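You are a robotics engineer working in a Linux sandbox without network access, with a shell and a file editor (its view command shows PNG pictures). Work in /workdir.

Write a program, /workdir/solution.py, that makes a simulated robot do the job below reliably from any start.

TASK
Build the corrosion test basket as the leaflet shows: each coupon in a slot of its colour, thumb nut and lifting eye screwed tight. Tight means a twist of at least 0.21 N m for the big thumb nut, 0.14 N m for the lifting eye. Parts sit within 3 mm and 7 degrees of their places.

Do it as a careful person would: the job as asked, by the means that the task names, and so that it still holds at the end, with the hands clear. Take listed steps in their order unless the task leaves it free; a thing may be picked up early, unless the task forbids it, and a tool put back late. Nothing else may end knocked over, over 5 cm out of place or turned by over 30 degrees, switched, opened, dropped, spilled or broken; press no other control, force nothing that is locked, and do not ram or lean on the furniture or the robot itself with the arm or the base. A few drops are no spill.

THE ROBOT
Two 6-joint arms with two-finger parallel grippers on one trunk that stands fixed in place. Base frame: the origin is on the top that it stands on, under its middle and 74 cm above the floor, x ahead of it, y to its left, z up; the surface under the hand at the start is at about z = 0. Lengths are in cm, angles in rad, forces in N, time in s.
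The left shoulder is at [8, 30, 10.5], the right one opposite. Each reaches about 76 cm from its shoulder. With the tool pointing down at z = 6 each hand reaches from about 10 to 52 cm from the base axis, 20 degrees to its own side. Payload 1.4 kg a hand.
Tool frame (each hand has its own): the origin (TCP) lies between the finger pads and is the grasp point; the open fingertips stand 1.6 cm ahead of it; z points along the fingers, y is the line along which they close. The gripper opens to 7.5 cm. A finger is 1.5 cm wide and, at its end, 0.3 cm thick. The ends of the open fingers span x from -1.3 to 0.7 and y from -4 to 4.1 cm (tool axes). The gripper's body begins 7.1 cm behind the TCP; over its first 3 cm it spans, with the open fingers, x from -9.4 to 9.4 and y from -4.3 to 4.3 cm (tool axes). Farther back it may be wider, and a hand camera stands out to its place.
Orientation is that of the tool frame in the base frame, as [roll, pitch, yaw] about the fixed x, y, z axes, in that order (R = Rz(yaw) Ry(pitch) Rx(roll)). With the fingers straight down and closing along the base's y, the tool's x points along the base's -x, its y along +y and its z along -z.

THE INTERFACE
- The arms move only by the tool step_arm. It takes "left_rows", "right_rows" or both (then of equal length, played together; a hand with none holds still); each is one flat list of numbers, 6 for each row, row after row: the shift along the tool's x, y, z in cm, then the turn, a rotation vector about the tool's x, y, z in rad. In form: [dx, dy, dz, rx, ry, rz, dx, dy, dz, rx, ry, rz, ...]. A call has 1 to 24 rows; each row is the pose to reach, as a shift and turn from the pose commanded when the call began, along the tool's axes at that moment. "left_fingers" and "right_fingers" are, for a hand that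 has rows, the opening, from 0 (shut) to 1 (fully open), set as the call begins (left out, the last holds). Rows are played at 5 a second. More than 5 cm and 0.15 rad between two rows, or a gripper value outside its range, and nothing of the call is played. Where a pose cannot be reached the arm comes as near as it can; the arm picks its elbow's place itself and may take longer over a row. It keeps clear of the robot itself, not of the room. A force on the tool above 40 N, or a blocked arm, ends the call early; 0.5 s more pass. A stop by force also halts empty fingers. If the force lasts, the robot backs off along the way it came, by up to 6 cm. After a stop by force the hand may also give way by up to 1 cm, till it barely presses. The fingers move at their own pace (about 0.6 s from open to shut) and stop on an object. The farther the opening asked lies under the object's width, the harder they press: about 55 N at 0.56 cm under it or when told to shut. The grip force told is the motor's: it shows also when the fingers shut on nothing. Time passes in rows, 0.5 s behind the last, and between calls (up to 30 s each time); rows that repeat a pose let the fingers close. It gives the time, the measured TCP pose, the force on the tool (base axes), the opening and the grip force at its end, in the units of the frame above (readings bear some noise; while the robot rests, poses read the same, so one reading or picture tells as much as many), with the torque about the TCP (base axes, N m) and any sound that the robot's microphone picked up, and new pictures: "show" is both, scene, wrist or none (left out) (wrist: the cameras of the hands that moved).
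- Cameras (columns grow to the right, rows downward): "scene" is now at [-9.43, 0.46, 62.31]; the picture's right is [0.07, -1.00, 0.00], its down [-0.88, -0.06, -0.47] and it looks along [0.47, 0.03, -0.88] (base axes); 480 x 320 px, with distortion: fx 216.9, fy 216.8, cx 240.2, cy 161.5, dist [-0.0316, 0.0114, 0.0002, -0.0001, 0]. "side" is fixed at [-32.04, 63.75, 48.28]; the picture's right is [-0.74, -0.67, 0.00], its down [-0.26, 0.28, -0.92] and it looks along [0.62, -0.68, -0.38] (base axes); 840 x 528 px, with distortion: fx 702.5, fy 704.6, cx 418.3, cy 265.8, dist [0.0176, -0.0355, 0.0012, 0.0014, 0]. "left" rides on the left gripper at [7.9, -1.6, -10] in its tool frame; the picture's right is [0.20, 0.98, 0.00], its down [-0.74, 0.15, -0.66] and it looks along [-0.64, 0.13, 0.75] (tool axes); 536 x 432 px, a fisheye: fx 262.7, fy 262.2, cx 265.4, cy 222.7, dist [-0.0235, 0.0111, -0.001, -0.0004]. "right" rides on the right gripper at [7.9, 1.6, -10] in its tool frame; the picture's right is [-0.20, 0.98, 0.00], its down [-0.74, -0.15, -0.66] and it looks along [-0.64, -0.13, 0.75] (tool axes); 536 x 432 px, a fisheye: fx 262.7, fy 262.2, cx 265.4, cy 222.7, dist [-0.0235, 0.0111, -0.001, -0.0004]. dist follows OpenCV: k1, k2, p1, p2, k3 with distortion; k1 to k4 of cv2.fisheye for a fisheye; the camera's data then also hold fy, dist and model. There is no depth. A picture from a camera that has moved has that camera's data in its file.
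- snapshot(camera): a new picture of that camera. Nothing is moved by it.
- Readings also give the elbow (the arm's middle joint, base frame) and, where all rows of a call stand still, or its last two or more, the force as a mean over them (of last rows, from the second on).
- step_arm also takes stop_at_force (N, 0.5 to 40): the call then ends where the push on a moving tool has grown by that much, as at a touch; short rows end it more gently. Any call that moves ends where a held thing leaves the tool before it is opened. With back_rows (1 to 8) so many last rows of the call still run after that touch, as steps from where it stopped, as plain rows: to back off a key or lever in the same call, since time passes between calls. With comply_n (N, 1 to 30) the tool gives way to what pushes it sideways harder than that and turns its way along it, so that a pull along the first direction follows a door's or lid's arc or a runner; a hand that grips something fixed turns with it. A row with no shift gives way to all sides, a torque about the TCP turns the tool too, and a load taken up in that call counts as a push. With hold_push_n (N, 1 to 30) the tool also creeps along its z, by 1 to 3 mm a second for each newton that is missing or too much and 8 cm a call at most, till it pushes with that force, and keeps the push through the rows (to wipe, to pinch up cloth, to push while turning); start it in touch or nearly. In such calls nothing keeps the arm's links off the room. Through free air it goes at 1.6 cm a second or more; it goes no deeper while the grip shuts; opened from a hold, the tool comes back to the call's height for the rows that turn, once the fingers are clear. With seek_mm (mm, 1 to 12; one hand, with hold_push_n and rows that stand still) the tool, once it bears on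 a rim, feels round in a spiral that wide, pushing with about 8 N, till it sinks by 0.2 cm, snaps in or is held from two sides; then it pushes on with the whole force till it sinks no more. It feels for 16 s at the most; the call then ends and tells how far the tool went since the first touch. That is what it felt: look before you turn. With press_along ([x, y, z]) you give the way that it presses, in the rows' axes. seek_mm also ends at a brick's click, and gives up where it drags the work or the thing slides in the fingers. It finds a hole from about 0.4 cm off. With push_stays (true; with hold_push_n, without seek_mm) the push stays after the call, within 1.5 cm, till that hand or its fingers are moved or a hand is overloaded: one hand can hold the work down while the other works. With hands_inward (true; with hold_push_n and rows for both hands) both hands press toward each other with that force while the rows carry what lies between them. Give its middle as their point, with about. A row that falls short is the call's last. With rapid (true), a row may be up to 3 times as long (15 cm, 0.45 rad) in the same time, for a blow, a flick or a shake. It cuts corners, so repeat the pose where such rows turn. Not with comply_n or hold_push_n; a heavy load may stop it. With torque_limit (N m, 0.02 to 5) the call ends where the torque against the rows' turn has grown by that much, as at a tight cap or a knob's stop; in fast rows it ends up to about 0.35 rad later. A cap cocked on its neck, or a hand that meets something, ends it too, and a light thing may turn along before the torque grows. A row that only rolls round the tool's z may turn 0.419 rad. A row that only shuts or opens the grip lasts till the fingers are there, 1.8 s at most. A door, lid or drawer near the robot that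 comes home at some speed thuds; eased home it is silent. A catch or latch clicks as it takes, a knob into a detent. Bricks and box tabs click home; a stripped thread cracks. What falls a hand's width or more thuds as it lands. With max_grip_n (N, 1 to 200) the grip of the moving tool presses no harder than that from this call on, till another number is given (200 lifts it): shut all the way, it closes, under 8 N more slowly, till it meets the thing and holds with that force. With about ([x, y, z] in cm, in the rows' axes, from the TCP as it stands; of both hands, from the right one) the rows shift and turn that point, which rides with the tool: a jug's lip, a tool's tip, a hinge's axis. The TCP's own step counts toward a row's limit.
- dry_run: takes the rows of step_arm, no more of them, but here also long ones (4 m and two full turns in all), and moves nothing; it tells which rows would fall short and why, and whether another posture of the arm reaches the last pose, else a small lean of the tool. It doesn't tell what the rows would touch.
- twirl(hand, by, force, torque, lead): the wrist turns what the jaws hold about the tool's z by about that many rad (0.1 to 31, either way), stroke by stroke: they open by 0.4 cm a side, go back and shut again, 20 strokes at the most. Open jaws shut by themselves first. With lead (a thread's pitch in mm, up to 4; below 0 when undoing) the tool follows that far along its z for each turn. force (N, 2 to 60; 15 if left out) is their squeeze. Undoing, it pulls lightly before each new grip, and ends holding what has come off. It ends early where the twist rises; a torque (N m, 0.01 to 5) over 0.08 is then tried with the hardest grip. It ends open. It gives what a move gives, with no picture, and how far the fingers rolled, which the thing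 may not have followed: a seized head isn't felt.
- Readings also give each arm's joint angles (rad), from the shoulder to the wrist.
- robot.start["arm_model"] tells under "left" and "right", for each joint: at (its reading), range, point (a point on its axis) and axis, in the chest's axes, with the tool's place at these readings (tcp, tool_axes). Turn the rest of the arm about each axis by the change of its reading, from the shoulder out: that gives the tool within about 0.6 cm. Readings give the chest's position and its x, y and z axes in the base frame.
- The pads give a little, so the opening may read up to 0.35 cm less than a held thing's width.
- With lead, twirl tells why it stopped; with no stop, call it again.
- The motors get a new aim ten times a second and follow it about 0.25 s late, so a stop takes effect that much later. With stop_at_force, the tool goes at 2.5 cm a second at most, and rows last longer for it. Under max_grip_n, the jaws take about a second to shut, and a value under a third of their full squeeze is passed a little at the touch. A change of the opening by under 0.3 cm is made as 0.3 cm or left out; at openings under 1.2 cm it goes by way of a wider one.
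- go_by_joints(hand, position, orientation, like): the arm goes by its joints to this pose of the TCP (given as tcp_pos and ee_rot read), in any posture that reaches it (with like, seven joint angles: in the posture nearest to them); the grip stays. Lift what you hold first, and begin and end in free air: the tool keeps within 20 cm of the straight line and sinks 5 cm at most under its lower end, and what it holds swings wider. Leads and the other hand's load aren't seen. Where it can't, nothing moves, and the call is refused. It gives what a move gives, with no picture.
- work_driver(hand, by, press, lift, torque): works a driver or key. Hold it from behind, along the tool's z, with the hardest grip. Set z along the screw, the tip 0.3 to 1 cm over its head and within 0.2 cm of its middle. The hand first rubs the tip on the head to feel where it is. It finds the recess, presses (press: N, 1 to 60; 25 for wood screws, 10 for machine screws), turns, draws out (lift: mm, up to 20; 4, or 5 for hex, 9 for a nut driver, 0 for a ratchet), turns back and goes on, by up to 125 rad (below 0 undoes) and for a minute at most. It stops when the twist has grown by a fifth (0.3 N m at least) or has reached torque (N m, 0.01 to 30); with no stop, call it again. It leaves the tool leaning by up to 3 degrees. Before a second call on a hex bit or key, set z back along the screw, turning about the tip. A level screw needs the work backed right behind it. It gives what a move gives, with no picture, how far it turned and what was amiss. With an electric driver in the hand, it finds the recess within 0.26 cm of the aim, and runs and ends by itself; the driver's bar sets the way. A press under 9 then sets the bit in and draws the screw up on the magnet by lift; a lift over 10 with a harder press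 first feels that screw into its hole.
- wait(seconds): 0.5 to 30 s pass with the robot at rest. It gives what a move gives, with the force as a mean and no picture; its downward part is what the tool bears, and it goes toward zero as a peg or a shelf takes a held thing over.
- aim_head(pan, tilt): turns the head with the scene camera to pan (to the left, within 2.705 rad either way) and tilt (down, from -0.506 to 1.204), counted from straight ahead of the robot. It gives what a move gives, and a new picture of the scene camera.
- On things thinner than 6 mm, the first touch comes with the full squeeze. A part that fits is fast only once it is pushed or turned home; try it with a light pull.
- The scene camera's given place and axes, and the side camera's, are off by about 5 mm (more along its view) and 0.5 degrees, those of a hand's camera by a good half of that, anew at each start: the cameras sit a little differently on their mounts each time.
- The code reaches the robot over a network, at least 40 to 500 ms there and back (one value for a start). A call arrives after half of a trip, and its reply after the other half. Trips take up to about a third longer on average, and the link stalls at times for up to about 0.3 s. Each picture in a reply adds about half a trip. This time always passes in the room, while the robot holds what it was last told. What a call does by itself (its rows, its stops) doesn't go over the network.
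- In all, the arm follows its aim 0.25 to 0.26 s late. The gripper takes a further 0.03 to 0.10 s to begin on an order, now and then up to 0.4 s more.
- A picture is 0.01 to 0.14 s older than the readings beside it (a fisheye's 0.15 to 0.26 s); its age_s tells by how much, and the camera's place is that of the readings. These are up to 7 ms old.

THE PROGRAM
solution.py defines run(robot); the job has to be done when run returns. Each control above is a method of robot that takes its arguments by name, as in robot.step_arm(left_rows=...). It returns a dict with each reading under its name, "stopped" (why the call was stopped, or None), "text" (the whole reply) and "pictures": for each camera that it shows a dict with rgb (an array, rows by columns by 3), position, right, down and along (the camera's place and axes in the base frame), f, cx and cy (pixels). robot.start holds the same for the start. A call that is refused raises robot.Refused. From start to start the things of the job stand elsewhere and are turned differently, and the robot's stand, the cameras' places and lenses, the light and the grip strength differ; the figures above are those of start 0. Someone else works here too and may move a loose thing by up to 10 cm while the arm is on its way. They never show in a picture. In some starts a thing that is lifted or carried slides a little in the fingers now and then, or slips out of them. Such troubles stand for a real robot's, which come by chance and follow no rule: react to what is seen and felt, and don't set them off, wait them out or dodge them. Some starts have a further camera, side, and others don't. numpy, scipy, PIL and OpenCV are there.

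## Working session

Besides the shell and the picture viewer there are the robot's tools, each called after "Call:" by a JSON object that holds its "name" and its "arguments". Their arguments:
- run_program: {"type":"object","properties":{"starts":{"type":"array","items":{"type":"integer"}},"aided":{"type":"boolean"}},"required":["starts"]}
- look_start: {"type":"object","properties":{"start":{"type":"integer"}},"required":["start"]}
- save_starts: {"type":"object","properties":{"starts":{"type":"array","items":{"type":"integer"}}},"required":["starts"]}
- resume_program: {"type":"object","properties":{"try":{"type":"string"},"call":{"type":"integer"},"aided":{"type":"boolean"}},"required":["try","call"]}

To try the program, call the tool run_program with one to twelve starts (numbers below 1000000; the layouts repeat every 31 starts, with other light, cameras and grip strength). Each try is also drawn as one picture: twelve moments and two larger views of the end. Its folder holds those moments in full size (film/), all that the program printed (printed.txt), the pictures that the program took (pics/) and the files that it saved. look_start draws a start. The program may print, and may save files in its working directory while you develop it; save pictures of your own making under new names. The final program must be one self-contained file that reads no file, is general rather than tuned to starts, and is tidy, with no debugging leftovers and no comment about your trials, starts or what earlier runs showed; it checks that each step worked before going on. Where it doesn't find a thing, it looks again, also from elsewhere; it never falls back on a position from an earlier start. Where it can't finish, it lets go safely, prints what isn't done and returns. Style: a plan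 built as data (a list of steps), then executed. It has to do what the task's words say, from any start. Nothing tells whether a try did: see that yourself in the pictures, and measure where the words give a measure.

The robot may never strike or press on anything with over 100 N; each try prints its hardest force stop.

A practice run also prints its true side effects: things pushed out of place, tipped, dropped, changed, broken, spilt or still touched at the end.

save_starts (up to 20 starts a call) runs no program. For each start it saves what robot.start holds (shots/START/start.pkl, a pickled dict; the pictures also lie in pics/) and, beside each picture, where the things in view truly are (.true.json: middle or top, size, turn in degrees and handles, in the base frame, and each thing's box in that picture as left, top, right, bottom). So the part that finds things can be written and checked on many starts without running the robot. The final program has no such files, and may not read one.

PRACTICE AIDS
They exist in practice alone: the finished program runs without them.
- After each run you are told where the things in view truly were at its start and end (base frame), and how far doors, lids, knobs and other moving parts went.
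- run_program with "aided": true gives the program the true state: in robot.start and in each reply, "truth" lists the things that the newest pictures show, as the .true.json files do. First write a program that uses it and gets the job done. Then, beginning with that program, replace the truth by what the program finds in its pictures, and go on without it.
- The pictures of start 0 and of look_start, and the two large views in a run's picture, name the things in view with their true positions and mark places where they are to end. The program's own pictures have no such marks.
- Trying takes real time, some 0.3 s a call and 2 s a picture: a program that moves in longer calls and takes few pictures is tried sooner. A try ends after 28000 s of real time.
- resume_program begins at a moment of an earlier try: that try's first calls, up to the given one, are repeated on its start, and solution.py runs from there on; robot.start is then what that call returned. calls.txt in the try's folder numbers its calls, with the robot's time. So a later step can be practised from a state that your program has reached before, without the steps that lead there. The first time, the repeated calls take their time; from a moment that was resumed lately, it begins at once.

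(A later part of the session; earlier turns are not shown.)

View /workdir/scratch/m1.png

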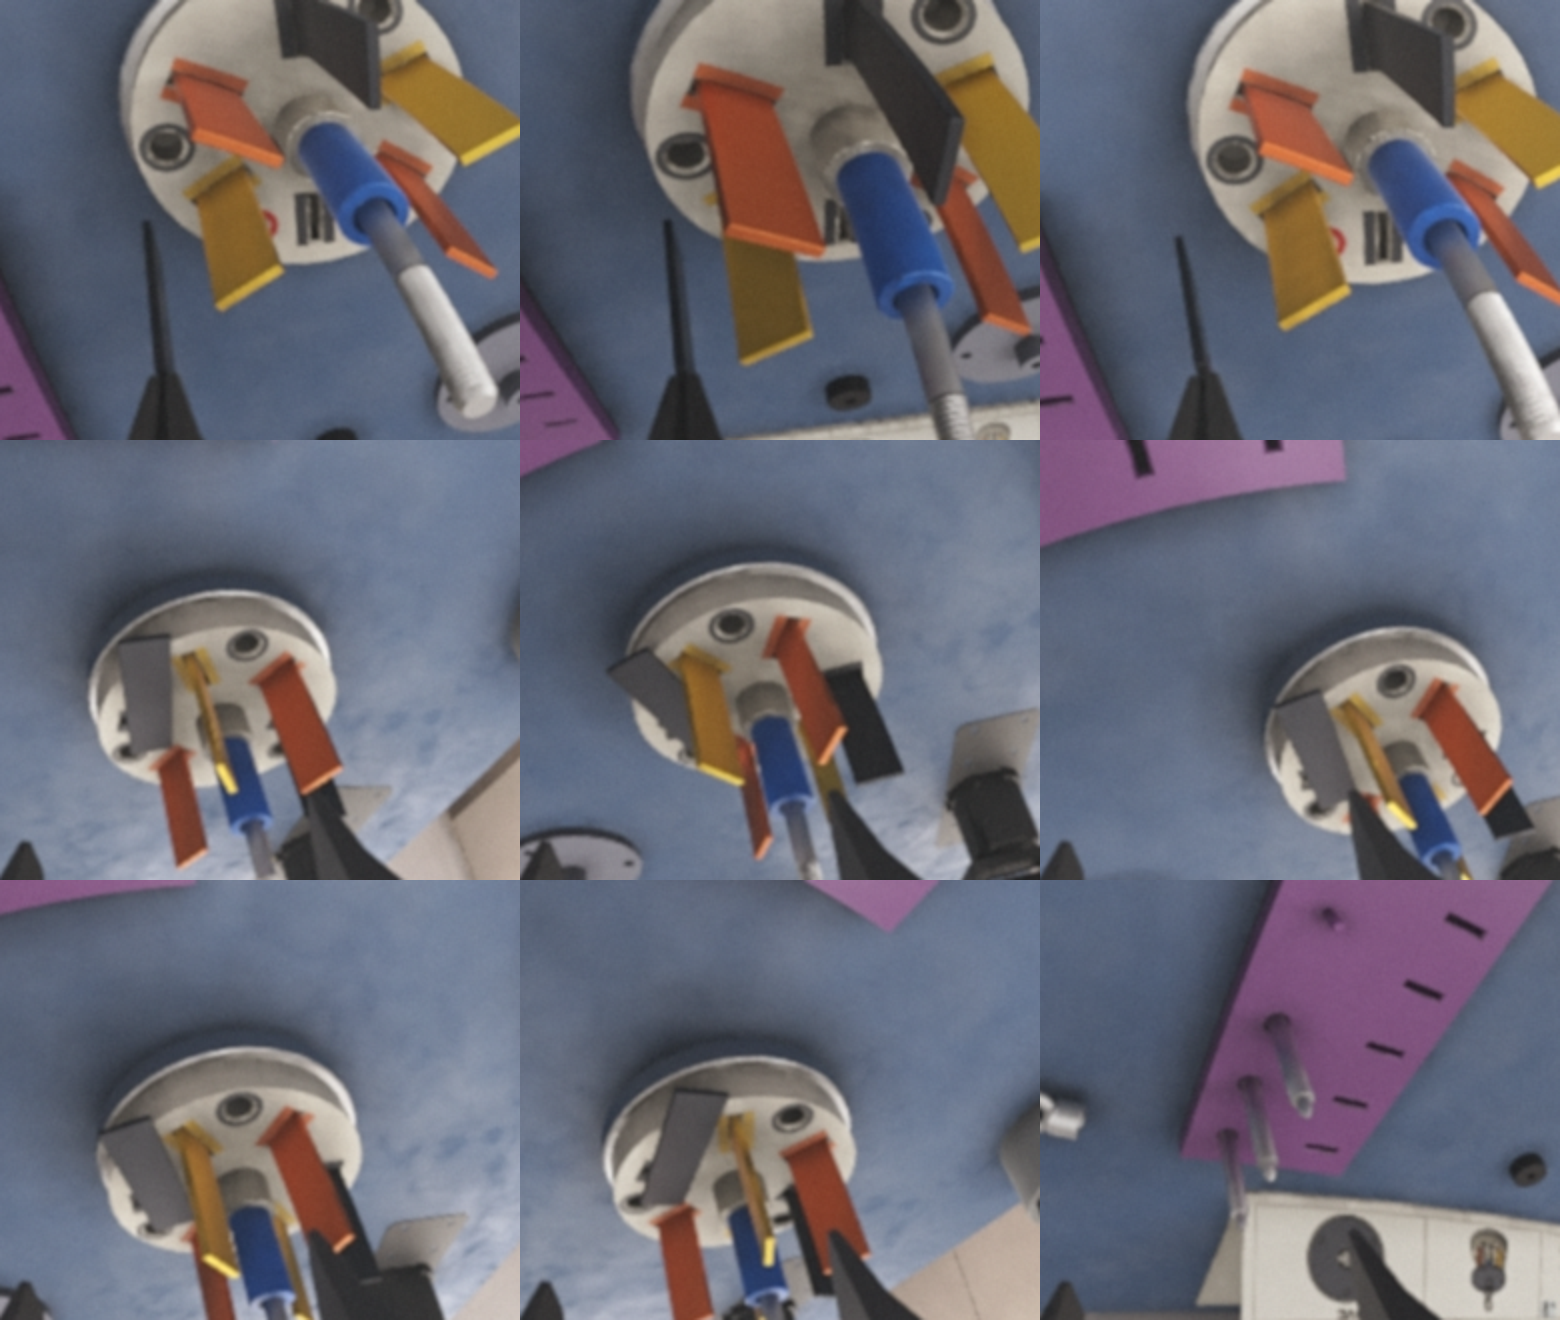

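```bash
cd /workdir && cat src/i_sight.py; sed -n 1,200p src/d_fit.py
```

```text
# ---------------------------------------------------------------- seeing

OUTLOOKS = [("right", 45, -14), ("right", 24, -12), ("left", 22, -15), ("left", 24, 12), ("left", 45, 14),
            ("right", 22, 15)]
# How far a part may be shifted in its seat, and by how many degrees it may lean there.
PLAY_IN = {"rack": (0.4, 8), "carrier": (0.1, 4)}
SUNK = 0.7


class Eyes:
    """Finds things in the pictures and keeps the bench's notes up to date."""

    def __init__(self, bench):
        self.bench = bench

    def survey(self, arm=None):
        """The colours in a new picture of the head's camera, or of an open hand's."""
        survey = Survey(arm.look() if arm else View(self.bench.robot.snapshot(camera="scene")["pictures"]["scene"]))
        survey.explain(BASES + [UPPER_ARMS[side] for side, other in self.bench.arms.items() if other.parked])
        if arm:
            for way in (1, -1):
                outline = [(x, way * y, z) for y in (3.4, 6.2) for x, z in ((1, 2), (-1, 2), (1, -7), (-10, -7))]
                survey.cover(apply(arm.pose, outline))
            survey.colours[int(0.6 * len(survey.colours)):] = Survey.NAMES.index("known")
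        return survey

    def outlooks(self):
        """Surveys of the bench: from the head, then from the hands where they are empty."""
        bench = self.bench
        for arm in bench.arms.values():
            bench.park(arm)
        bench.robot.aim_head(pan=0.0, tilt=1.1)
        yield self.survey()
        for side, x, y in OUTLOOKS:
            arm = bench.arms[side]
            if not bench.borne_by(arm):
                bench.go(arm, tool((x, y, 0), heading(side, (x, y)), 0.55) @ at(0, 0, -23), Arm.OPEN)
                yield self.survey(arm)

    def single_out(self, survey, thing, margin):
        """Leaves out of a survey what might be taken for this small part."""
        for other in self.bench.things.values():
            if other is not thing and COLOURS[other.kind]:
                survey.explain(other.blocks(), margin, COLOURS[thing.kind] - COLOURS[other.kind])
        survey.ignore_wide(thing.middle, 4.8)
        return survey

    def screens(self, arm, but, sunk=0.0):
        """The solids that may hide something from the arm's camera. Sunk a little, they don't hide what they bear."""
        others = [thing for thing in self.bench.things.values() if thing not in but]
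        return [solid_at(arm.pose, solid) for solid in hand_solids(arm.gap)] \
            + [solid for thing in others for solid in thing.solids(moved(thing.pose, -sunk * UP))]

    @staticmethod
    def model(frame, shown, members=()):
        """The edges of the shown things in the axes of frame; each of the members may hide them."""
        poses = {thing: inv(frame) @ thing.pose for thing in [*shown, *members]}
        solids = {thing: thing.solids(poses[thing]) for thing in members}

        def edges(eye):
            rows = []
            for thing in shown:
                own = placed(poses[thing], thing.edges(apply(inv(poses[thing]), eye)))
                others = [solid for other in members if other is not thing for solid in solids[other]]
                rows.append(own[~hidden(eye, own[:, :3] + 0.12 * UP, others, 0.08)])
            return np.concatenate(rows)
        return edges

    def find_mount(self, arm, view):
        """Finds the camera's place on the hand from the outline of the open fingers."""
        calibration, edges = self.bench.calibration, finger_edges(arm.gap)
        predict = lambda state: inv(arm.mount @ calibration.mount_error(arm.side, state))
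        spread, reaches = [0.3] * 3 + [0.004] * 3, (9, 7, 5, 3, 2, 1.5, 1.5)
        found = fit(view, lambda eye: edges, view.pose @ predict(None), spread, (), reaches)
        noise = np.diag(np.square([0.02, 0.01, 0.03, 0.003, 0.003, 0.003]))
        return found.share > 0.7 and calibration.update(predict, calibration.slots[arm.side][9:15],
                                                        inv(view.pose) @ found.pose, found.information, noise)

    def spread(self, arm, T=None, landmark=None):
        """How far something at T, or a landmark, may seem to lie off, by what the calibration does not know."""
        calibration = self.bench.calibration
        slots = np.r_[calibration.slots[arm.side], calibration.slots.get(landmark, ())].astype(int)
        predict = lambda state: inv(arm.camera(state)) @ (calibration.landmark(landmark, state) if landmark else T)
        J = calibration.jacobian(predict, slots)
        return np.sqrt(np.diag(J @ calibration.covariance @ J.T + 4 * calibration.PLAY))

    def sight(self, arm, view, thing, in_passing=False):
        """Fits a landmark with what it bears, and lets the calibration learn from it."""
        calibration, name, family = self.bench.calibration, thing.name, self.bench.family(thing)
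        shown = [member for member in family if name == "rack" or member.kind in Calibration.LANDMARKS]
        model, screens = self.model(thing.pose, shown, family), self.screens(arm, family)
        spread = self.spread(arm, landmark=name)
        heights = np.array([0, -1, 1, -2, 2]) * max(spread[2], 0.2)
        guesses, span = [calibration.landmark(name) @ at(0, 0, z) for z in heights], max(2.5 * spread[:2].max(), 0.8)
        if in_passing and (span > 2.5 or len(visible_edges(view, model, guesses[0], screens)) < 60):
            return False
        loose, step = np.maximum(spread, [0.5, 0.5, 0.25, 0, 0, 0.05]), max(0.12, span / 18)
        reaches = (3, 2, 1.5, 1.5) if spread[3:].max() < 0.012 else (8, 6, 5, 4, 3, 2, 1.5, 1.5)
        if not thing.sighted and name == "rack":
            guesses = [guess @ at(0, 0, 0, yaw * DEG + half)
                       for guess in guesses for yaw in (-4, 0, 4) for half in (0, PI)]
        elif not thing.sighted:
            def round_edges(eye):
                edges = model(eye)
                return edges[np.abs(np.linalg.norm(edges[:, :2], axis=1) - 3.5) > 2.05]
            turn = 55 if len(family) > 1 else 180
            guess = search(view, round_edges, guesses, span, step, screens)
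            rough = fit(view, round_edges, guess, loose, screens, reaches)
            guesses, span = [rough.pose @ at(0, 0, 0, yaw) for yaw in np.arange(-turn, turn, 2.5) * DEG], 0.0
        found = fit(view, model, search(view, model, guesses, span, step, screens), loose, screens, reaches)
        yaw_known = thing.sighted or found.information[5, 5] >= 1e4
        if found.share < (0.75 if in_passing else 0.6) or found.count < 25 or not yaw_known:
            return False
        seen = inv(view.pose) @ found.pose
        learn = lambda: calibration.update(lambda state: inv(arm.camera(state)) @ calibration.landmark(name, state),
                                           np.r_[calibration.slots[arm.side], calibration.slots[name]],
                                           seen, found.information / (4 if in_passing else 1), calibration.PLAY)
        if not (thing.sighted and learn()):
            if in_passing:
                return False
            calibration.put(name, found.pose, (2.0, 2.0, 0.3))
            level = abs(found.pose[2, 3]) < 1.0 and tilt_of(found.pose) < 2.5 * DEG
            if not (learn() or level and found.share > 0.8):
                return False
        for landmark in self.bench.borne_by(None):
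            if landmark.name in Calibration.LANDMARKS:
                landmark.local = calibration.landmark(landmark.name)
        view.pose = arm.camera()
        if not in_passing:
            thing.local, thing.sighted = view.pose @ seen, True
        return True

    def look(self, arm, but):
        """A picture of the arm's camera; the calibration learns from the landmarks that it shows besides this thing."""
        view = arm.look()
        for thing in self.bench.borne_by(None):
            if thing.name in Calibration.LANDMARKS and thing.sighted and thing is not but.root \
                    and norm(thing.middle - view.pose[:3, 3]) < 38:
                self.sight(arm, view, thing, in_passing=True)
        return view

    def spot(self, arm, view, thing):
        """Fits a small part on the bench; a guard rod that lies, both ways round."""
        frame, lying, options = thing.pose @ inv(thing.posture), thing.lying, []
        frame = at(*frame[:2, 3], 0, yaw_of(frame))
        screens = self.screens(arm, [thing], 0.0 if thing.kind in LOOKS else SUNK)
        spread = [1, 1, self.spread(arm, frame)[2], 0.005, 0.005, 0.2 if lying else 0.01]
        any_way = thing.kind == "eye" and not thing.sighted
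        yaws = np.arange(0, 360, 12) if any_way else (0, -3, 3, -6, 6) if lying else (0,)
        guesses, two_ways = [frame @ at(0, 0, 0, yaw * DEG) for yaw in yaws], lying and thing.kind == "guard"
        edges = LYING_EDGES.get(thing.kind, thing.edges) if lying else thing.edges
        for posture in [thing.posture, thing.posture @ end_for_end(thing.shape[-1][-1])][:1 + two_ways]:
            model = lambda eye: placed(posture, edges(apply(inv(posture), eye)))
            guess = search(view, model, guesses, 2.0 if thing.sighted else 3.5, 0.15, screens)
            options.append((fit(view, model, guess, spread, screens), posture))
        found, posture = max(options, key=lambda option: option[0].count)
        if found.share < (0.4 if thing.kind in LYING_EDGES else 0.55) or found.count < 15:
            return False
        thing.local, thing.posture, thing.sighted = at(*found.pose[:3, 3], yaw_of(found.pose)) @ posture, posture, True
        return True

    def find_lean(self, sights, thing):
        """Notes that a coupon leans, if its outline then fits much better. A sight is a view with its screens.

        One that seemed to lie level cannot lean without its middle being at another height, well off the bench."""
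        def fitted(T, view, screens, turn):
            guess = search(view, thing.edges, [T], 1.2, 0.1, screens)
            return fit(view, thing.edges, guess, [0.6] * 3 + [turn] * 3, screens, (6, 5, 4, 3, 2, 1.5, 1.5))

        found = lambda T: sum(fitted(T, *sight, 0.02).count for sight in sights)
        level = np.cross(thing.pose[:3, 2], UP) / np.sin(tilt_of(thing.pose))
        tipped = [pose(thing.middle, angle * DEG * level) @ pose(-thing.middle) @ thing.pose for angle in (0, -14, 14)]
        best = max((fitted(T, *sight, 0.15).pose for T in tipped for sight in sights), key=found)
        height = apply(best @ inv(thing.pose), thing.middle)[2]
        possible = height > 0.6 and (abs(thing.pose[2, 2]) > 0.05 or abs(height - thing.middle[2]) > 0.4)
        if possible and norm((best - thing.pose)[2, :3]) > 0.1 and found(best) > 1.15 * found(thing.pose):
            self.bench.add(thing.name, best)

    def variants(self, frame, thing):
        """The thing's edges as they are lit on the bench, and, less to be trusted, against any background."""
        lit = self.model(frame, [thing])
        return (lit, 0.0), (lambda eye: np.maximum(lit(eye), [-np.inf] * 9 + [1]), 0.1)

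    def refine(self, arm, view, thing):
        """Whether a part is seen where it is to sit on another."""
        if thing.deceives(view.pose[:3, 3]):
            return False
        screens, spread = self.screens(arm, [thing]), [0.08, 0.08, 0.1, 0.02, 0.02, 0.05]
        least = {"eye": 0.35, "coupon": 0.55}.get(thing.kind, 0.48)
        for yaw in np.array([0, 15, -15, 30, 45]) * DEG if thing.kind == "eye" else (0.0,):
            for model, doubt in self.variants(thing.pose, thing):
                guess = thing.pose @ at(0, 0, 0, yaw)
                if thing.bearer.kind in PLAY_IN:
                    span, most = PLAY_IN[thing.bearer.kind]
                    leaning = [guess @ pose(rotvec=(tilt * DEG, 0, 0)) for tilt in range(-most, most + 1, 2)]
                    guess = search(view, model, leaning, span, 0.1, screens)
                found = fit(view, model, guess, spread, screens, (3, 2, 1.5, 1.5))
                if found.share - doubt > least and found.count >= 8:
                    return True
        return False

    def in_hand(self, arm, view, thing):
        """Fits a held part, which may have slid or swivelled between the fingers."""
        frame, screens = arm.pose @ pose(PAD), self.screens(arm, [thing])
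        swivelled, options = [frame @ pose(rotvec=(0, angle * DEG, 0)) for angle in range(-15, 16, 3)], []
        sunk = [moved(frame, -depth * UP) for depth in np.arange(-0.2, 1.45, 0.05)]
        for model, handicap in self.variants(frame, thing):
            slid = search(view, model, swivelled, 0.9, 0.1, screens, frame[:3, [0, 2]].T)
            for guess, doubt in ((frame, 0.0), (search(view, model, sunk, 0.0, 1.0, screens), 0.05), (slid, 0.22)):
                found = fit(view, model, guess, [0.15, 0.05, 0.08, 0.01, 0.025, 0.015], screens, (4, 3, 2, 1.5, 1.5))
                options.append((found.share * (found.count >= 8) - doubt - handicap, found.pose))
        share, T = max(options, key=lambda option: option[0])
        if share > 0.4:
            thing.local = inv(arm.pose) @ T @ inv(frame) @ thing.pose
        return share > 0.4

    def see(self, arm, view, thing):
        """Fits a thing wherever it is noted to be; False if it is not there."""
        if thing.bearer is arm:
            return self.in_hand(arm, view, thing)
        if thing.bearer is not None:
            return self.see(arm, view, thing.root) and self.refine(arm, view, thing)
        return self.sight(arm, view, thing) if thing.name in Calibration.LANDMARKS else self.spot(arm, view, thing)

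    def tints(self, arm, view, thing):
        """Redness and greenness of the carrier's six slot marks or the rack's six coupons; NaN for one not seen."""
        if thing.kind == "carrier":
            marks = [(x, y, 1.82) for x in np.linspace(2.9, 4.3, 5) for y in (-0.56, 0.56)]
            patches = [(thing, apply(thing.pose @ at(0, 0, 0, i * PI / 3), marks)) for i in range(6)]
        else:
            face = [(x, 0, z) for x in (-0.5, 0, 0.5) for z in np.linspace(3.5, 6.5, 5)]
            patches = [(part, apply(part.pose, face)) for part in self.bench.borne_by(thing) if part.kind == "coupon"]
        tints = np.full((6, 2), np.nan)
        for i, (part, points) in enumerate(patches):
            uv = view.project(points)
            clear = view.inside(uv) & ~hidden(view.pose[:3, 3], points, self.screens(arm, [part]), 0.1)
            if clear.sum() >= 3:
                red, green, blue = np.log(np.maximum(np.median(view.sample(uv[clear]), 0), 0) + 4)
                tints[i] = red - blue, green - blue
        return tints
def visible_edges(view, model, T, screens):
    """The model's edges at pose T that no screen (a solid in the base frame) hides, in the model's own axes."""
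    edges = model(apply(inv(T), view.pose[:3, 3]))
    points = apply(T, edges[:, :3])
    return edges[view.inside(view.project(points)) & ~hidden(view.pose[:3, 3], points, screens, 0.12)]


def search(view, model, guesses, span, step, screens=(), plane=np.eye(3)[:2]):
    """Slides the model from each guess over a grid in the plane of two axes. Returns the pose that matches best."""
    smooth = cv2.GaussianBlur(view.rgb, (0, 0), 1.3)
    slope_u, slope_v = (cv2.Sobel(smooth, -1, *order, scale=1 / 8) for order in ((1, 0), (0, 1)))
    grid = np.arange(-round(span / step), round(span / step) + 1) * step
    shifts = np.array([(x, y) for x in grid for y in grid if np.hypot(x, y) <= span + step / 2]) @ plane
    to_camera, best = inv(view.pose), (guesses[0], 0.0)
    for guess in guesses:
        edges = placed(to_camera @ guess, visible_edges(view, model, guess, screens))
        if len(edges) < 8:
            continue
        points = edges[:, :3] + (shifts @ to_camera[:3, :3].T)[:, None]
        uv = view.pixels(points)
        along = view.pixels(edges[:, :3] + 0.01 * edges[:, 3:6]) - view.pixels(edges[:, :3])
        along /= np.maximum(np.linalg.norm(along, axis=1, keepdims=True), 1e-9)
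        u, v = uv[..., 0].astype(np.float32), uv[..., 1].astype(np.float32)
        du, dv = cv2.remap(slope_u, u, v, cv2.INTER_LINEAR), cv2.remap(slope_v, u, v, cv2.INTER_LINEAR)
        inward = du * along[:, 1:] - dv * along[:, :1]
        askew = np.sqrt(((du * along[:, :1] + dv * along[:, 1:]) ** 2).mean(2))
        height = np.where(edges[:, 9] > 0, np.sqrt((inward ** 2).mean(2)), (inward * edges[:, 6:9]).sum(2))
        score = (height / (np.abs(height) + 2 * askew + 3) * view.inside(uv)).sum(1)
        if score.max() > best[1]:
            best = moved(guess, shifts[score.argmax()]), score.max()
    return best[0]


class Fit:
    """A model's pose after fitting, how well the picture fixes it, and the share of its edges that were found."""

    def __init__(self, T, information, share, count):
        self.pose, self.information, self.share, self.count = T, information, share, count


def fit(view, model, guess, spread, screens=(), reaches=(4, 3, 2, 1.5, 1.5), least_step=5.0, prior=None):
    """Moves the model onto the picture's edges; spread is how far it may lie off the prior, in its own axes."""
    T, to_camera = guess, inv(view.pose)
    prior = guess if prior is None else prior
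    stiffness = np.diag(1 / np.square(spread))
    for reach in reaches:
        edges = visible_edges(view, model, T, screens)
        if len(edges) < 6:
            return Fit(T, np.zeros((6, 6)), 0.0, 0)
        uv, normal, offset, height = find_edges(view, placed(to_camera @ T, edges), reach)
        nudged = [apply(to_camera @ T @ pose(d[:3], d[3:]), edges[:, :3]) for d in np.eye(6) * 1e-4]
        J = np.stack([((view.pixels(p) - uv) * normal).sum(1) for p in nudged], 1) / 1e-4
        trust = np.where(height > least_step, height / (height + 3 * least_step), 0) / 0.35 ** 2
        pull = stiffness @ twist(inv(T) @ prior)
        d, scale = np.zeros(6), reach / 2
        for _ in range(5):
            weight = trust / (1 + ((offset - J @ d) / scale) ** 2) ** 2
            information = J.T @ (weight[:, None] * J)
            d = np.linalg.solve(information + stiffness, J.T @ (weight * offset) + pull)
            scale = max(0.85 * scale, reach / 3)
        T = T @ pose(d[:3], d[3:])
    found = (trust > 0) & (np.abs(offset - J @ d) < 0.6)
    return Fit(T, information, float(found.mean()), int(found.sum()))
```

```bash
cd /workdir && cat dev/harness.py dev/trace.py dev/r1.py dev/r6.py dev/slip.py; cat src/f_arm.py
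```

```text
# ======== development harness (not part of the final program) ========
import os, pickle, time, traceback, sys
from PIL import Image
np.set_printoptions(precision=2, suppress=True, linewidth=170)
class Dev:
    calls = 0; t = 0; truth = {}; n = 0; logf = None; reply = None
def log(*a):
    if Dev.logf is None: Dev.logf = open('log.txt', 'w')
    print(f'[{Dev.calls:4d} {Dev.t:6.1f}]', *a, file=Dev.logf, flush=True)
def tw(T): return twist(T) * [1, 1, 1, 57.3, 57.3, 57.3]
class Wrapped:
    def __init__(s, robot): s.r = robot; s.start = robot.start; s.Refused = robot.Refused; s.note(robot.start)
    def note(s, r):
        Dev.t = r.get('time_s', Dev.t); Dev.reply = r
        for t in r.get('truth') or []: Dev.truth.setdefault(t['name'], []); 
        if r.get('truth'):
            for n in {t['name'] for t in r['truth']}: Dev.truth[n] = [t for t in r['truth'] if t['name'] == n]
    def __getattr__(s, name):
        def call(**kw):
            r = getattr(s.r, name)(**kw); Dev.calls += 1; s.note(r)
            extra = [l for l in r['text'].split('\n') if not any(l.startswith(p) for p in ('time_s', 'left_', 'right_', 'chest', 'head', 'left joints', 'right joints', 'pictures', 'truth'))]
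            if r.get('stopped') or (extra and name != 'snapshot'): log('  !', name, r.get('stopped'), '|', ' / '.join(extra)[:500])
            return r
        return call
_fit = fit
def fit(view, model, guess, spread, screens=(), *a, **k):
    f = _fit(view, model, guess, spread, screens, *a, **k)
    who = sys._getframe(1); label = who.f_code.co_name + '_' + str(who.f_locals.get('name') or getattr(who.f_locals.get('thing'), 'name', '')).replace(' ', '')
    Dev.n += 1
    log(f'  fit{Dev.n} {label} share {f.share:.2f} n {f.count} moved', tw(inv(guess) @ f.pose))
    try:
        e = placed(inv(view.pose) @ f.pose, visible_edges(view, model, f.pose, screens))
        uv, _, off, h = find_edges(view, e, 1.5)
        lo = np.maximum(uv.min(0) - 20, 0).astype(int); hi = np.minimum(uv.max(0) + 20, view.rgb.shape[1::-1]).astype(int)
        sc = min(8, 520 / max(hi - lo))
        im = cv2.resize(view.rgb[lo[1]:hi[1], lo[0]:hi[0]].astype(np.uint8), None, fx=sc, fy=sc, interpolation=cv2.INTER_CUBIC)
        for p, ok in zip(uv, (h > 5) & (abs(off) < .6)):
            q = (p - lo + .5) * sc - .5
            cv2.circle(im, (int(q[0] * 16), int(q[1] * 16)), 18, (0, 255, 0) if ok else (255, 0, 255), -1, cv2.LINE_AA, 4)
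        cv2.putText(im, f'{Dev.n} {label}', (3, 14), 0, .5, (255, 255, 0), 1)
        os.makedirs('fits', exist_ok=True); Image.fromarray(im).save(f'fits/{Dev.n:03d}.jpg', quality=88)
    except Exception as ex: log('  no overlay', ex)
    return f
class _P(pickle.Pickler):
    def persistent_id(s, o): return 'robot' if isinstance(o, Wrapped) else None
def dump(obj, path):
    class P(pickle.Pickler):
        def reducer_override(s, o):
            if isinstance(o, type) or type(o).__name__ == 'function':
                if globals().get(o.__name__) is o and o.__module__ == __name__: return (getattr, (_NS, o.__name__))
            return NotImplemented
        def persistent_id(s, o): return 'robot' if isinstance(o, Wrapped) else 'ns' if o is _NS else None
    with open(path, 'wb') as f: P(f).dump((obj, Dev.calls))
def save_state(obj, tag=''):
    os.makedirs('states', exist_ok=True); dump(obj, f'states/{Dev.calls}.pkl'); log('STATE', Dev.calls, tag)
class _NSC:
    def __getattr__(s, n): return globals()[n]
_NS = _NSC()
def load_state(path, robot):
    class U(pickle.Unpickler):
        def persistent_load(s, pid): return robot if pid == 'robot' else _NS
    obj, Dev.calls = U(open(path, 'rb')).load()
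    return obj
TRUE_NAMES = {'foot': 'basket foot', 'carrier': 'slotted carrier', 'keeper': 'keeper disc', 'sleeve': 'spacer sleeve', 'nut': 'big thumb nut', 'eye': 'lifting eye', 'washer': 'thick washer'}
def true_pose(name):
    if name == 'rack':
        w = Dev.truth['thick washer'][0]; yaw = (w['yaw'] + 90) * DEG
        return at(*w['centre'][:2], 0, yaw) @ at(10.5, 3.2)
    t = Dev.truth[TRUE_NAMES[name]][0]
    return at(*t['centre'][:2], t['foot_top_z'][0], t['yaw'] * DEG)
def truth_line(*names):
    return '; '.join(f"{n} {t['centre']} yaw {t['yaw']} tilt {t['tilt']}" for n in names for t in Dev.truth.get(TRUE_NAMES.get(n, n), []))

# ---- tracing
def _desc(x):
    if isinstance(x, Thing): return x.name
    if isinstance(x, Arm): return x.side
    if isinstance(x, Step): return f'<{x.action} {x.part}>'
    if isinstance(x, Grip): return f'grip({x.merit:.1f} {x.arm.side if x.arm else None} w{x.handle.width if x.arm else 0} lean {np.arcsin(-x.hold[2, 0]) / DEG if x.arm else 0:.0f}/{180 - tilt_of(x.hold) / DEG if x.arm else 0:.0f} to {x.bearer.name if x.bearer else None})'
    if isinstance(x, np.ndarray): return str(x[:3, 3]) if x.shape == (4, 4) else str(x) if x.size < 8 else '..'
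    if isinstance(x, (list, tuple)): return '[' + ','.join(_desc(y) for y in x[:4]) + ']'
    if isinstance(x, float): return f'{x:.2f}'
    if isinstance(x, (View, Survey)): return ''
    return str(x)
Dev.depth = 0
def _trace(cls, name, after=None, enter=True):
    f = getattr(cls, name)
    def g(self, *a, **k):
        if enter: log('.' * Dev.depth + name, *[_desc(x) for x in a])
        Dev.depth += 1
        try: r = f(self, *a, **k)
        finally: Dev.depth -= 1
        if after: log('.' * Dev.depth + '=' + name, _desc(r), after(self, *a))
        return r
    setattr(cls, name, g)
def nearest_truth(thing):
    names = [TRUE_NAMES[thing.kind]] if thing.kind in TRUE_NAMES else ['guard rod'] if thing.kind == 'guard' else [c + ' coupon' for c in ('copper', 'brass', 'steel')] if thing.kind == 'coupon' else []
    l = [t for n in names for t in Dev.truth.get(n, [])]
    return min(l, key=lambda t: norm(np.array(t['centre']) - thing.middle)) if l else None
def where(thing):
    T = thing.pose; s = f'{thing.name} est {T[:3, 3]} yaw {yaw_of(T) / DEG:.1f} tilt {tilt_of(T) / DEG:.1f}'
    if isinstance(thing.bearer, Arm): s += f' inhand {thing.local[:3, 3]}'
    elif thing.bearer: s += f' local {tw(thing.local)}'
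    t = nearest_truth(thing)
    if t: s += f" TRUE {t['centre']} z0 {t['foot_top_z'][0]} yaw {t['yaw']} tilt {t['tilt']}"
    return s
def armline(arm):
    T = arm.pose
    return f'tcp {T[:3, 3]} lean {180 - tilt_of(T) / DEG:.0f} gap {arm.gap} F {arm.force} lag {np.round((arm.aim - arm.read) * 1000).astype(int)}'
for _n in ('survey', 'look_at', 'locate', 'review', 'fetch', 'take_aim', 'insert', 'put_down', 'hunt', 'fit', 'stand', 'screw', 'recover', 'seek', 'acquaint'): _trace(Builder, _n)
_trace(Builder, 'pick', lambda s, t, g: armline(g.arm))
_trace(Builder, 'inspect', lambda s, t, xy: where(t))
_trace(Silhouettes, 'find', lambda s, *a: '', False)
_trace(Builder, 'let_go')
_trace(Builder, 'push_to', lambda s, arm, t, seat, h, p: f'to {h:.2f} rel {tw(inv(seat) @ t.pose)} F {arm.force}', False)
_trace(Eyes, 'see', lambda s, arm, v, t: arm.side + ' ' + where(t), False)
_trace(Arm, 'settle', lambda s, T, p=AXIS, *a: f'miss {s.miss(T, p)} rot {tw(inv(T) @ s.pose)[3:]} droop {np.round(s.droop * 1000).astype(int)}', False)
_trace(Builder, 'enter', lambda s, arm, t, seat, h: f'{t.name} at {t.height_over(seat) - h:.2f}', False)
_trace(Arm, 'fingers', lambda s, *a: armline(s), False)
_trace(Bench, 'route', lambda s, arm, goal, *a: f'{arm.side} to {goal[:3, 3]} lean {180 - tilt_of(goal) / DEG:.0f}', False)
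_trace(Builder, 'sweep', lambda s, arm, *a: armline(arm) + f' M {arm.torque[2]} tw {arm.twisting():.2f}', False)
_trace(Planner, 'station', lambda s, *a: '', False)
_ti = Trouble.__init__
def _tinit(s, *a): _ti(s, *a); log('TROUBLE', *a)
Trouble.__init__ = _tinit
View.__getstate__ = lambda s: {**s.__dict__, 'rgb': cv2.imencode('.png', s.rgb.astype(np.uint8))[1]}
View.__setstate__ = lambda s, d: s.__dict__.update({**d, 'rgb': cv2.imdecode(d['rgb'], 1).astype(np.float32)})
_see = Eyes.see
def _see_saved(self, arm, view, thing):
    if sys._getframe(1).f_code.co_name != 'see' and not os.environ.get('OFFLINE'):
        os.makedirs('sees', exist_ok=True); c, self.bench.clutter = self.bench.clutter, None
        dump((self, arm, view, thing, Dev.truth), f'sees/{Dev.n + 1}.pkl'); self.bench.clutter = c
    return _see(self, arm, view, thing)
Eyes.see = _see_saved
def evaluate(robot):
    robot.snapshot(camera='scene')
    if not Dev.truth: return 'no truth'
    F = true_pose('foot'); out = []
    def rel(t): return apply(inv(F), [*t['centre'][:2], t['foot_top_z'][0]])
    for n, z in (('carrier', 1.5), ('sleeve', 5.1), ('keeper', 9.1), ('washer', 11.5), ('nut', 12.0), ('eye', 13.6)):
        t = Dev.truth[TRUE_NAMES[n]][0]; d = rel(t) - [0, 0, z]
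        if norm(d) > .2 or t['tilt'] > 3: out.append(f"{n} off {d} tilt {t['tilt']}")
    for n in ('copper coupon', 'brass coupon', 'steel coupon', 'guard rod'):
        for t in Dev.truth[n]:
            p = rel(t); a = np.arctan2(p[1], p[0]) / DEG % 360
            if abs(norm(p[:2]) - (4.6 if n[0] == 'g' else 3.6)) > .3 or abs(p[2] - 1.9) > .15 or t['tilt'] > 5: out.append(f"{n} at {p} tilt {t['tilt']}")
            log(n, p, round(a), t['tilt'])
    return '; '.join(out) or 'ALL IN PLACE'
def go_on(robot, b, first):
    try:
        for step in PLAN[first:]:
            save_state(b, f'{PLAN.index(step)} {step.action} {step.part}')
            b.perform(step)
        b.perform(CLEAR_HANDS); save_state(b, 'end')
        e = evaluate(robot); log('EVAL', e); print(e)
    except Exception as e: log(traceback.format_exc()); print('FAIL', step.action, step.part, repr(e))
    print('t', Dev.t, 'calls', Dev.calls)
def run(robot):
    robot = Wrapped(robot); go_on(robot, Builder(robot, PLAN), 0)
def run(robot):
    rng = np.random.default_rng(int(abs(robot.start['left_tcp_pos'][0]) * 1000 + robot.start['right_tcp_pos'][2] * 100))
    c = rng.integers(1, 7)
    names = [f'coupon {c}', f'guard rod {rng.integers(1, 4)}', *rng.choice(['sleeve', 'washer', 'nut', 'eye', 'keeper'], 3, replace=False)]
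    Dev.slips = {str(n): int(rng.integers(7, 14)) for n in names}
    if c < 6: Dev.slips['coupon 6'] = int(rng.integers(6, 12))
    print(Dev.slips)
    robot = Wrapped(robot); b = Builder(robot, list(PLAN)); del PLAN[14:]; go_on(robot, b, 0)
# ---- simulated slips: Dev.slips maps a part's name to the number of commands after the grip at which it is let go
Dev.slips = {}; Dev.fuse = None
_play = Arm.play
def _play_slip(self, commands, opening=None, **options):
    if Dev.fuse is not None and Dev.fuse[0] is self and opening is None:
        commands = np.array(commands)
        if len(commands) > Dev.fuse[1]:
            k, Dev.fuse = Dev.fuse[1], None
            if k: _play(self, commands[:k], **options)
            try: _play(self, np.r_[commands[k:k + 2]], self.gap + 0.45)
            except Trouble: pass
            _play(self, [self.aim] * 3, 0)
            self.aim_known = True
            log('SIMULATED SLIP at', self.pose[:3, 3])
            raise Trouble('simulated slip')
        Dev.fuse[1] -= len(commands)
    return _play(self, commands, opening, **options)
Arm.play = _play_slip
_fits = Handle.fits
def _fits_slip(self, gap):
    f = sys._getframe(1)
    if f.f_code.co_name == 'pick' and f.f_locals['thing'].name in Dev.slips and _fits(self, gap):
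        Dev.fuse = [f.f_locals['arm'], Dev.slips.pop(f.f_locals['thing'].name)]
    return _fits(self, gap)
Handle.fits = _fits_slip
# ---------------------------------------------------------------- calibration and motion

class Trouble(Exception):
    """A step did not work out."""


class Calibration:
    """A Kalman filter over both arms' errors and the places of the large things that their cameras see.

    An arm has six joint offsets, three joint compliances, and six errors each of its camera's mount and its base."""

    ARM_SPREAD = np.r_[[1.5 * DEG] * 6, 0.1 * DEG, 0.15 * DEG, 0.5 * DEG,
                       0.16, 0.16, 0.32, [0.004] * 3, 0.45, 0.25, 0.25, 0.35 * DEG, 0.45 * DEG, 0]
    ARM_MEAN = np.r_[[0] * 6, 0.05 * DEG, 0.08 * DEG, 0.5 * DEG, [0] * 6, 0, 0, -0.15, 0, -0.7 * DEG, 0]
    PLAY = np.diag(np.square([0.09, 0.09, 0.07, 0.003, 0.003, 0.003]))
    LANDMARKS = ("foot", "carrier", "keeper", "rack")

    def __init__(self):
        self.slots = {"left": np.arange(21), "right": np.arange(21, 42)}
        self.slots.update({name: 42 + 3 * i + np.arange(3) for i, name in enumerate(self.LANDMARKS)})
        self.state = np.r_[self.ARM_MEAN, self.ARM_MEAN, np.zeros(12)]
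        self.covariance = np.diag(np.r_[self.ARM_SPREAD, self.ARM_SPREAD, np.ones(12)] ** 2)

    def joint_errors(self, side, q, state=None):
        x = (self.state if state is None else state)[self.slots[side]]
        return x[:6] + (x[6:9] * gravity_torques(q)) @ np.eye(6)[1:4]

    def mount_error(self, side, state=None):
        x = (self.state if state is None else state)[self.slots[side]]
        return pose(x[9:12], x[12:15])

    def base_error(self, side, state=None):
        x = (self.state if state is None else state)[self.slots[side]]
        return pose(SHOULDERS[side] + x[15:18], x[18:]) @ pose(-SHOULDERS[side])

    def landmark(self, name, state=None):
        x, y, yaw = (self.state if state is None else state)[self.slots[name]]
        return at(x, y, 0, yaw)

    def put(self, name, T, spread=(1.0, 1.0, 0.3)):
        """Starts afresh with a landmark that is new or has moved."""
        slot = self.slots[name]
        self.state[slot] = T[0, 3], T[1, 3], yaw_of(T)
        self.covariance[slot, :] = self.covariance[:, slot] = 0
        self.covariance[slot, slot] = np.square(spread)

    def doubt(self, side):
        """Takes an arm's joint offsets to be as little known as at first."""
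        slot = self.slots[side][:6]
        self.covariance[slot, slot] += self.ARM_SPREAD[:6] ** 2

    def jacobian(self, predict, slots):
        back, J = inv(predict(self.state)), np.zeros((6, len(self.state)))
        for i in slots:
            J[:, i] = twist(back @ predict(self.state + 1e-5 * (np.arange(len(self.state)) == i))) / 1e-5
        return J

    def update(self, predict, slots, seen, information, noise, gate=60.0):
        """Takes in that the pose predict(state) was seen; False, and no change, where the two cannot agree."""
        noise = np.linalg.inv(information + 1e-3 * np.eye(6)) + noise
        before = self.state
        for _ in range(2):
            J = self.jacobian(predict, slots)
            surprise = twist(inv(predict(self.state)) @ seen) + J @ (self.state - before)
            expected = J @ self.covariance @ J.T + noise
            gain = self.covariance @ J.T @ np.linalg.inv(expected)
            self.state = before + gain @ surprise
        if surprise @ np.linalg.solve(expected, surprise) > gate:
            self.state = before
            return False
        self.covariance = self.covariance - gain @ expected @ gain.T
        return True


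class Arm:
    """One arm. Poses given to it and told by it are true ones: the calibration is applied here."""

    FRICTION = np.array([5, 9, 10, 10, 9, 6]) * 1e-3
    DITHER = np.array([5, 10, -12, 12, 10, 8]) * 1e-3
    STIFFNESS = np.array([80, 80, 80, 10, 10, 10])
    OPEN = 7.5

    def __init__(self, robot, side, calibration):
        self.robot, self.side, self.calibration = robot, side, calibration
        self.take_in(robot.start)
        self.mount = inv(forward(side, self.read)) @ View(robot.start["pictures"][side]).pose
        self.aim, self.aim_known = self.read, False
        self.droop, self.load, self.parked = np.zeros(6), 0.0, False
        self.handle, self.shunned = None, []

    def take_in(self, reply):
        T = np.eye(4)
        T[:3, :3] = Rotation.from_euler("xyz", reply[self.side + "_ee_rot"]).as_matrix()
        T[:3, 3] = reply[self.side + "_tcp_pos"]
        self.read = inverse(self.side, T)
        self.gap = reply[self.side + "_finger_gap"]
        self.force = np.array(reply[self.side + "_ft_force"])
        self.torque = np.array(reply[self.side + "_wrist_torque"])

    @property
    def joints(self):
        return self.read + self.calibration.joint_errors(self.side, self.read)

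    @property
    def pose(self):
        return self.pose_at(self.joints)

    def pose_at(self, q, state=None):
        return self.calibration.base_error(self.side, state) @ forward(self.side, q)

    def joints_at(self, T):
        return inverse(self.side, inv(self.calibration.base_error(self.side)) @ T)

    def camera(self, state=None):
        q = self.read + self.calibration.joint_errors(self.side, self.read, state)
        return self.pose_at(q, state) @ self.mount @ self.calibration.mount_error(self.side, state)

    def look(self):
        view = View(self.robot.snapshot(camera=self.side)["pictures"][self.side])
        view.pose = self.camera()
        return view

    def reading_for(self, q):
        return q - self.calibration.joint_errors(self.side, q)

    def slack(self, T):
        """How far the joints stay inside their limits at tool pose T, or a stack of poses.

        It is below zero out of reach, and next to none near a posture that the arm has failed to get to."""
        q = self.reading_for(self.joints_at(T))
        slack = np.minimum(q - JOINT_LOW, JOINT_HIGH - q).min(-1)
        for other in self.shunned:
            slack = np.minimum(slack, np.maximum(np.linalg.norm((q - other) * JOINT_LEVERS, axis=-1) / 10 - 0.5, 0.01))
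        return slack

    def solve(self, T):
        if self.slack(T) < -0.02:
            raise Trouble(f"the {self.side} arm cannot reach a pose")
        return self.joints_at(T)

    def rows_to(self, start, end, turn):
        """Joint angles from start to end, in steps that are short enough for a row each."""
        rows = np.array([start, end])
        while True:
            poses = forward(self.side, rows)
            steps = np.array([twist(inv(A) @ B) for A, B in zip(poses, poses[1:])])
            if (np.linalg.norm(steps.reshape(-1, 2, 3), axis=2) < [4.5, turn]).all():
                return list(rows[1:])
            rows = np.linspace(start, end, len(rows) + 1)

    def play(self, commands, opening=None, **options):
        """Sends joint commands as rows."""
        commands = np.r_[[self.aim], np.clip(commands, JOINT_LOW + 0.002, JOINT_HIGH - 0.002)]
        turn = 0.4 if options.get("rapid") else 0.135
        rows = [row for start, end in zip(commands, commands[1:]) for row in self.rows_to(start, end, turn)]
        if opening is not None:
            options[self.side + "_fingers"] = float(np.clip(opening / self.OPEN, 0, 1))
        for first in range(0, len(rows), 24):
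            chunk, back = rows[first:first + 24], inv(forward(self.side, self.aim))
            flat = [float(x) for T in forward(self.side, chunk) for x in twist(back @ T)]
            try:
                reply = self.robot.step_arm(**{self.side + "_rows": flat}, **options)
            except self.robot.Refused as refusal:
                raise Trouble(f"a move of the {self.side} arm was refused: {refusal}") from refusal
            self.take_in(reply)
            self.aim = chunk[-1]
            if reply["stopped"] or "out of reach" in reply["text"]:
                self.shunned += [] if reply["stopped"] else [commands[-1]]
                self.aim, self.aim_known = self.read, False
                raise Trouble(f"the {self.side} arm was stopped: {reply['stopped'] or 'out of reach'}")

    def command_for(self, path, push=0.0):
        """The joint commands under which the arm, with its load and a downward push, rests at these true angles."""
        path = np.atleast_2d(path)
        heights = forward(self.side, (path[:, None] + 1e-4 * np.eye(7, 6)).reshape(-1, 6))[:, 2, 3].reshape(-1, 7)
        sag = (self.load - push) * (heights[:, :6] - heights[:, 6:]) / 1e-4 / 100 / self.STIFFNESS
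        return self.reading_for(path) + sag + self.droop

    def follow(self, path, push=0.0, **options):
        """Goes through true joint angles, leading each joint by what its friction holds back."""
        wanted = self.command_for(path, push)
        led = wanted + self.FRICTION * np.clip(np.diff(np.r_[[self.joints], path], axis=0) / 0.001, -1, 1)
        self.play(np.r_[led, led[-1:], wanted[-1:]], **options)

    def straight(self, T, start=None, pace=1.5, **options):
        """Moves the tool along a straight line, pace cm a row."""
        start = self.pose if start is None else start
        step = twist(inv(start) @ T)
        count = int(max(norm(step[:3]) / pace, norm(step[3:]) / (0.05 * pace))) + 1
        self.follow([self.solve(between(start, T, (i + 1) / count)) for i in range(count)], **options)

    def rub(self, T):
        """Circles closely about a pose, pushing down lightly."""
        self.follow([self.solve(moved(T, polar(0.15 * (i < 12), i * PI / 3))) for i in range(13)], push=1.6)

    def miss(self, T, point):
        """How far a point that rides with the tool is from where tool pose T would have it."""
        return apply(self.pose, point) - apply(T, point)

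    def settle(self, T, point=AXIS, within=0.12, tries=2):
        """Shakes the joints out of their friction, ever less, until the point is where tool pose T has it."""
        wanted = self.solve(T)
        for _ in range(tries + (not self.aim_known)):
            askew = norm(twist(inv(T) @ self.pose)[3:])
            if self.aim_known and norm(self.miss(T, point) * [1, 1, 0.5]) < within and askew < 0.2 * within:
                return
            shakes = [size * (-1) ** i * self.DITHER for i, size in enumerate(np.linspace(2.4, 0.6, 7))] + [0]
            self.play([self.command_for(wanted)[0] + shake for shake in shakes])
            if self.aim_known:
                self.droop = np.clip(self.droop + 0.6 * (wanted - self.joints), -0.04, 0.04)
            else:
                self.aim, self.aim_known, self.droop = self.read, True, np.zeros(6)

    def twisting(self):
        """The clockwise torque that the hand exerts: the mean of the reading and of what the roll joint's lag tells."""
        return (self.torque[2] + (self.read[5] - self.aim[5] - self.FRICTION[5]) * self.STIFFNESS[5]) / 2

    def fingers(self, opening, force=200, rows=3):
        self.play([self.aim] * rows, opening, max_grip_n=force)
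```

```bash
cd /workdir && P=runs/050_start254/pics && python tools/mont.py scratch/m1.png 3 2.0 150,0,430,220 $P/693_left.png $P/699_right.png $P/702_right.png $P/708_left.png $P/374_left.png $P/389_left.png; sed -n '/^def coupon_edges/,/^def eye_edges/p' src/e1_parts.py; sed -n '/^class Thing/,/^class Bench/p' src/g_bench.py; sed -n '/^def find_edges/,$p' src/c_vision.py; sed -n '/^GREY\|^def dark\|^def line\|^def ring/,+6p' src/*.py | head -60
```

```text
def coupon_edges(eye):
    """The edges of the coupon's outline."""
    half, centre = np.array([0.99, 0.145, 3.5]), 3.5 * UP
    facing = lambda axis, sign: sign * (eye - centre)[axis] > half[axis]
    edges = []
    for along, a, b in ((0, 1, 2), (1, 2, 0), (2, 0, 1)):
        for sa in (1, -1):
            for sb in (1, -1):
                if facing(a, sa) != facing(b, sb):
                    middle, run = centre.copy(), np.eye(3)[along] * half[along]
                    middle[[a, b]] += sa * half[a], sb * half[b]
                    edges.append(line(middle - run, middle + run, None, (8, 6, 14)[along], (0.2, 0.1, 0.2)[along]))
    return np.concatenate(edges)


def eye_edges(eye, shade=0.0):
def find_edges(view, edges, reach):
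    """Looks across each edge (in camera axes) for a step in the picture.

    Returns the edge's pixel, its outward normal, the step's offset along that normal, and the step's height."""
    uv = view.pixels(edges[:, :3])
    along = view.pixels(edges[:, :3] + 0.01 * edges[:, 3:6]) - uv
    along /= np.maximum(np.linalg.norm(along, axis=1, keepdims=True), 1e-9)
    normal = np.c_[-along[:, 1], along[:, 0]]
    offsets = np.arange(-np.ceil(reach) - 2.5, np.ceil(reach) + 2.6, 0.5)
    across = uv[:, None] + offsets[:, None] * normal[:, None]
    colours = sum(view.sample(across + side * along[:, None]) for side in (-0.8, 0, 0.8)) / 3
    slopes = -cv2.filter2D(colours, -1, SLOPE_KERNEL, borderType=cv2.BORDER_REPLICATE)
    height = np.where(edges[:, 9:] > 0, np.sqrt((slopes ** 2).mean(2)), np.einsum("nkc,nc->nk", slopes, edges[:, 6:9]))
    left, middle, right = height[:, :-2], height[:, 1:-1], height[:, 2:]
    offsets = offsets[1:-1]
    merit = np.where((middle >= left) & (middle > right) & (np.abs(offsets) <= reach), np.maximum(middle, 0), 0)
    merit = np.sqrt(merit) * np.exp(-0.5 * (offsets / reach) ** 2)
    rows, best = np.arange(len(uv)), merit.argmax(1)
    a, b, c = left[rows, best], middle[rows, best], right[rows, best]
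    offset = offsets[best] + 0.25 * np.clip((c - a) / np.maximum(2 * b - a - c, 1e-6), -1, 1)
    offset -= GLOW * np.sign(slopes[rows, best + 1].sum(1))
    return uv, normal, offset, np.where((merit[rows, best] > 0) & view.inside(uv), b, 0)


GREY, RED, BLUE = (1 / 3, 1 / 3, 1 / 3), (1, 0, 0), (0, 0, 1)


class View:
    """A picture with its lens and the camera's pose in the base frame."""

    def __init__(self, picture):
def dark(mix):
    return tuple(-m for m in mix)


def ring(centre, radius, mix=None, count=24, span=(0, 2 * PI)):
    a = span[0] + (np.arange(count) + 0.5) / count * (span[1] - span[0])
    c, s, o = np.cos(a), np.sin(a), np.zeros(count)
def line(a, b, mix=None, count=6, trim=0.12):
    a, b = np.asarray(a, float), np.asarray(b, float)
    length = norm(b - a)
    along = np.linspace(trim, length - trim, count) if count > 1 else np.array([length / 2])
    way = (b - a) / length
    return edge_rows(a + along[:, None] * way, np.tile(way, (count, 1)), mix)
```

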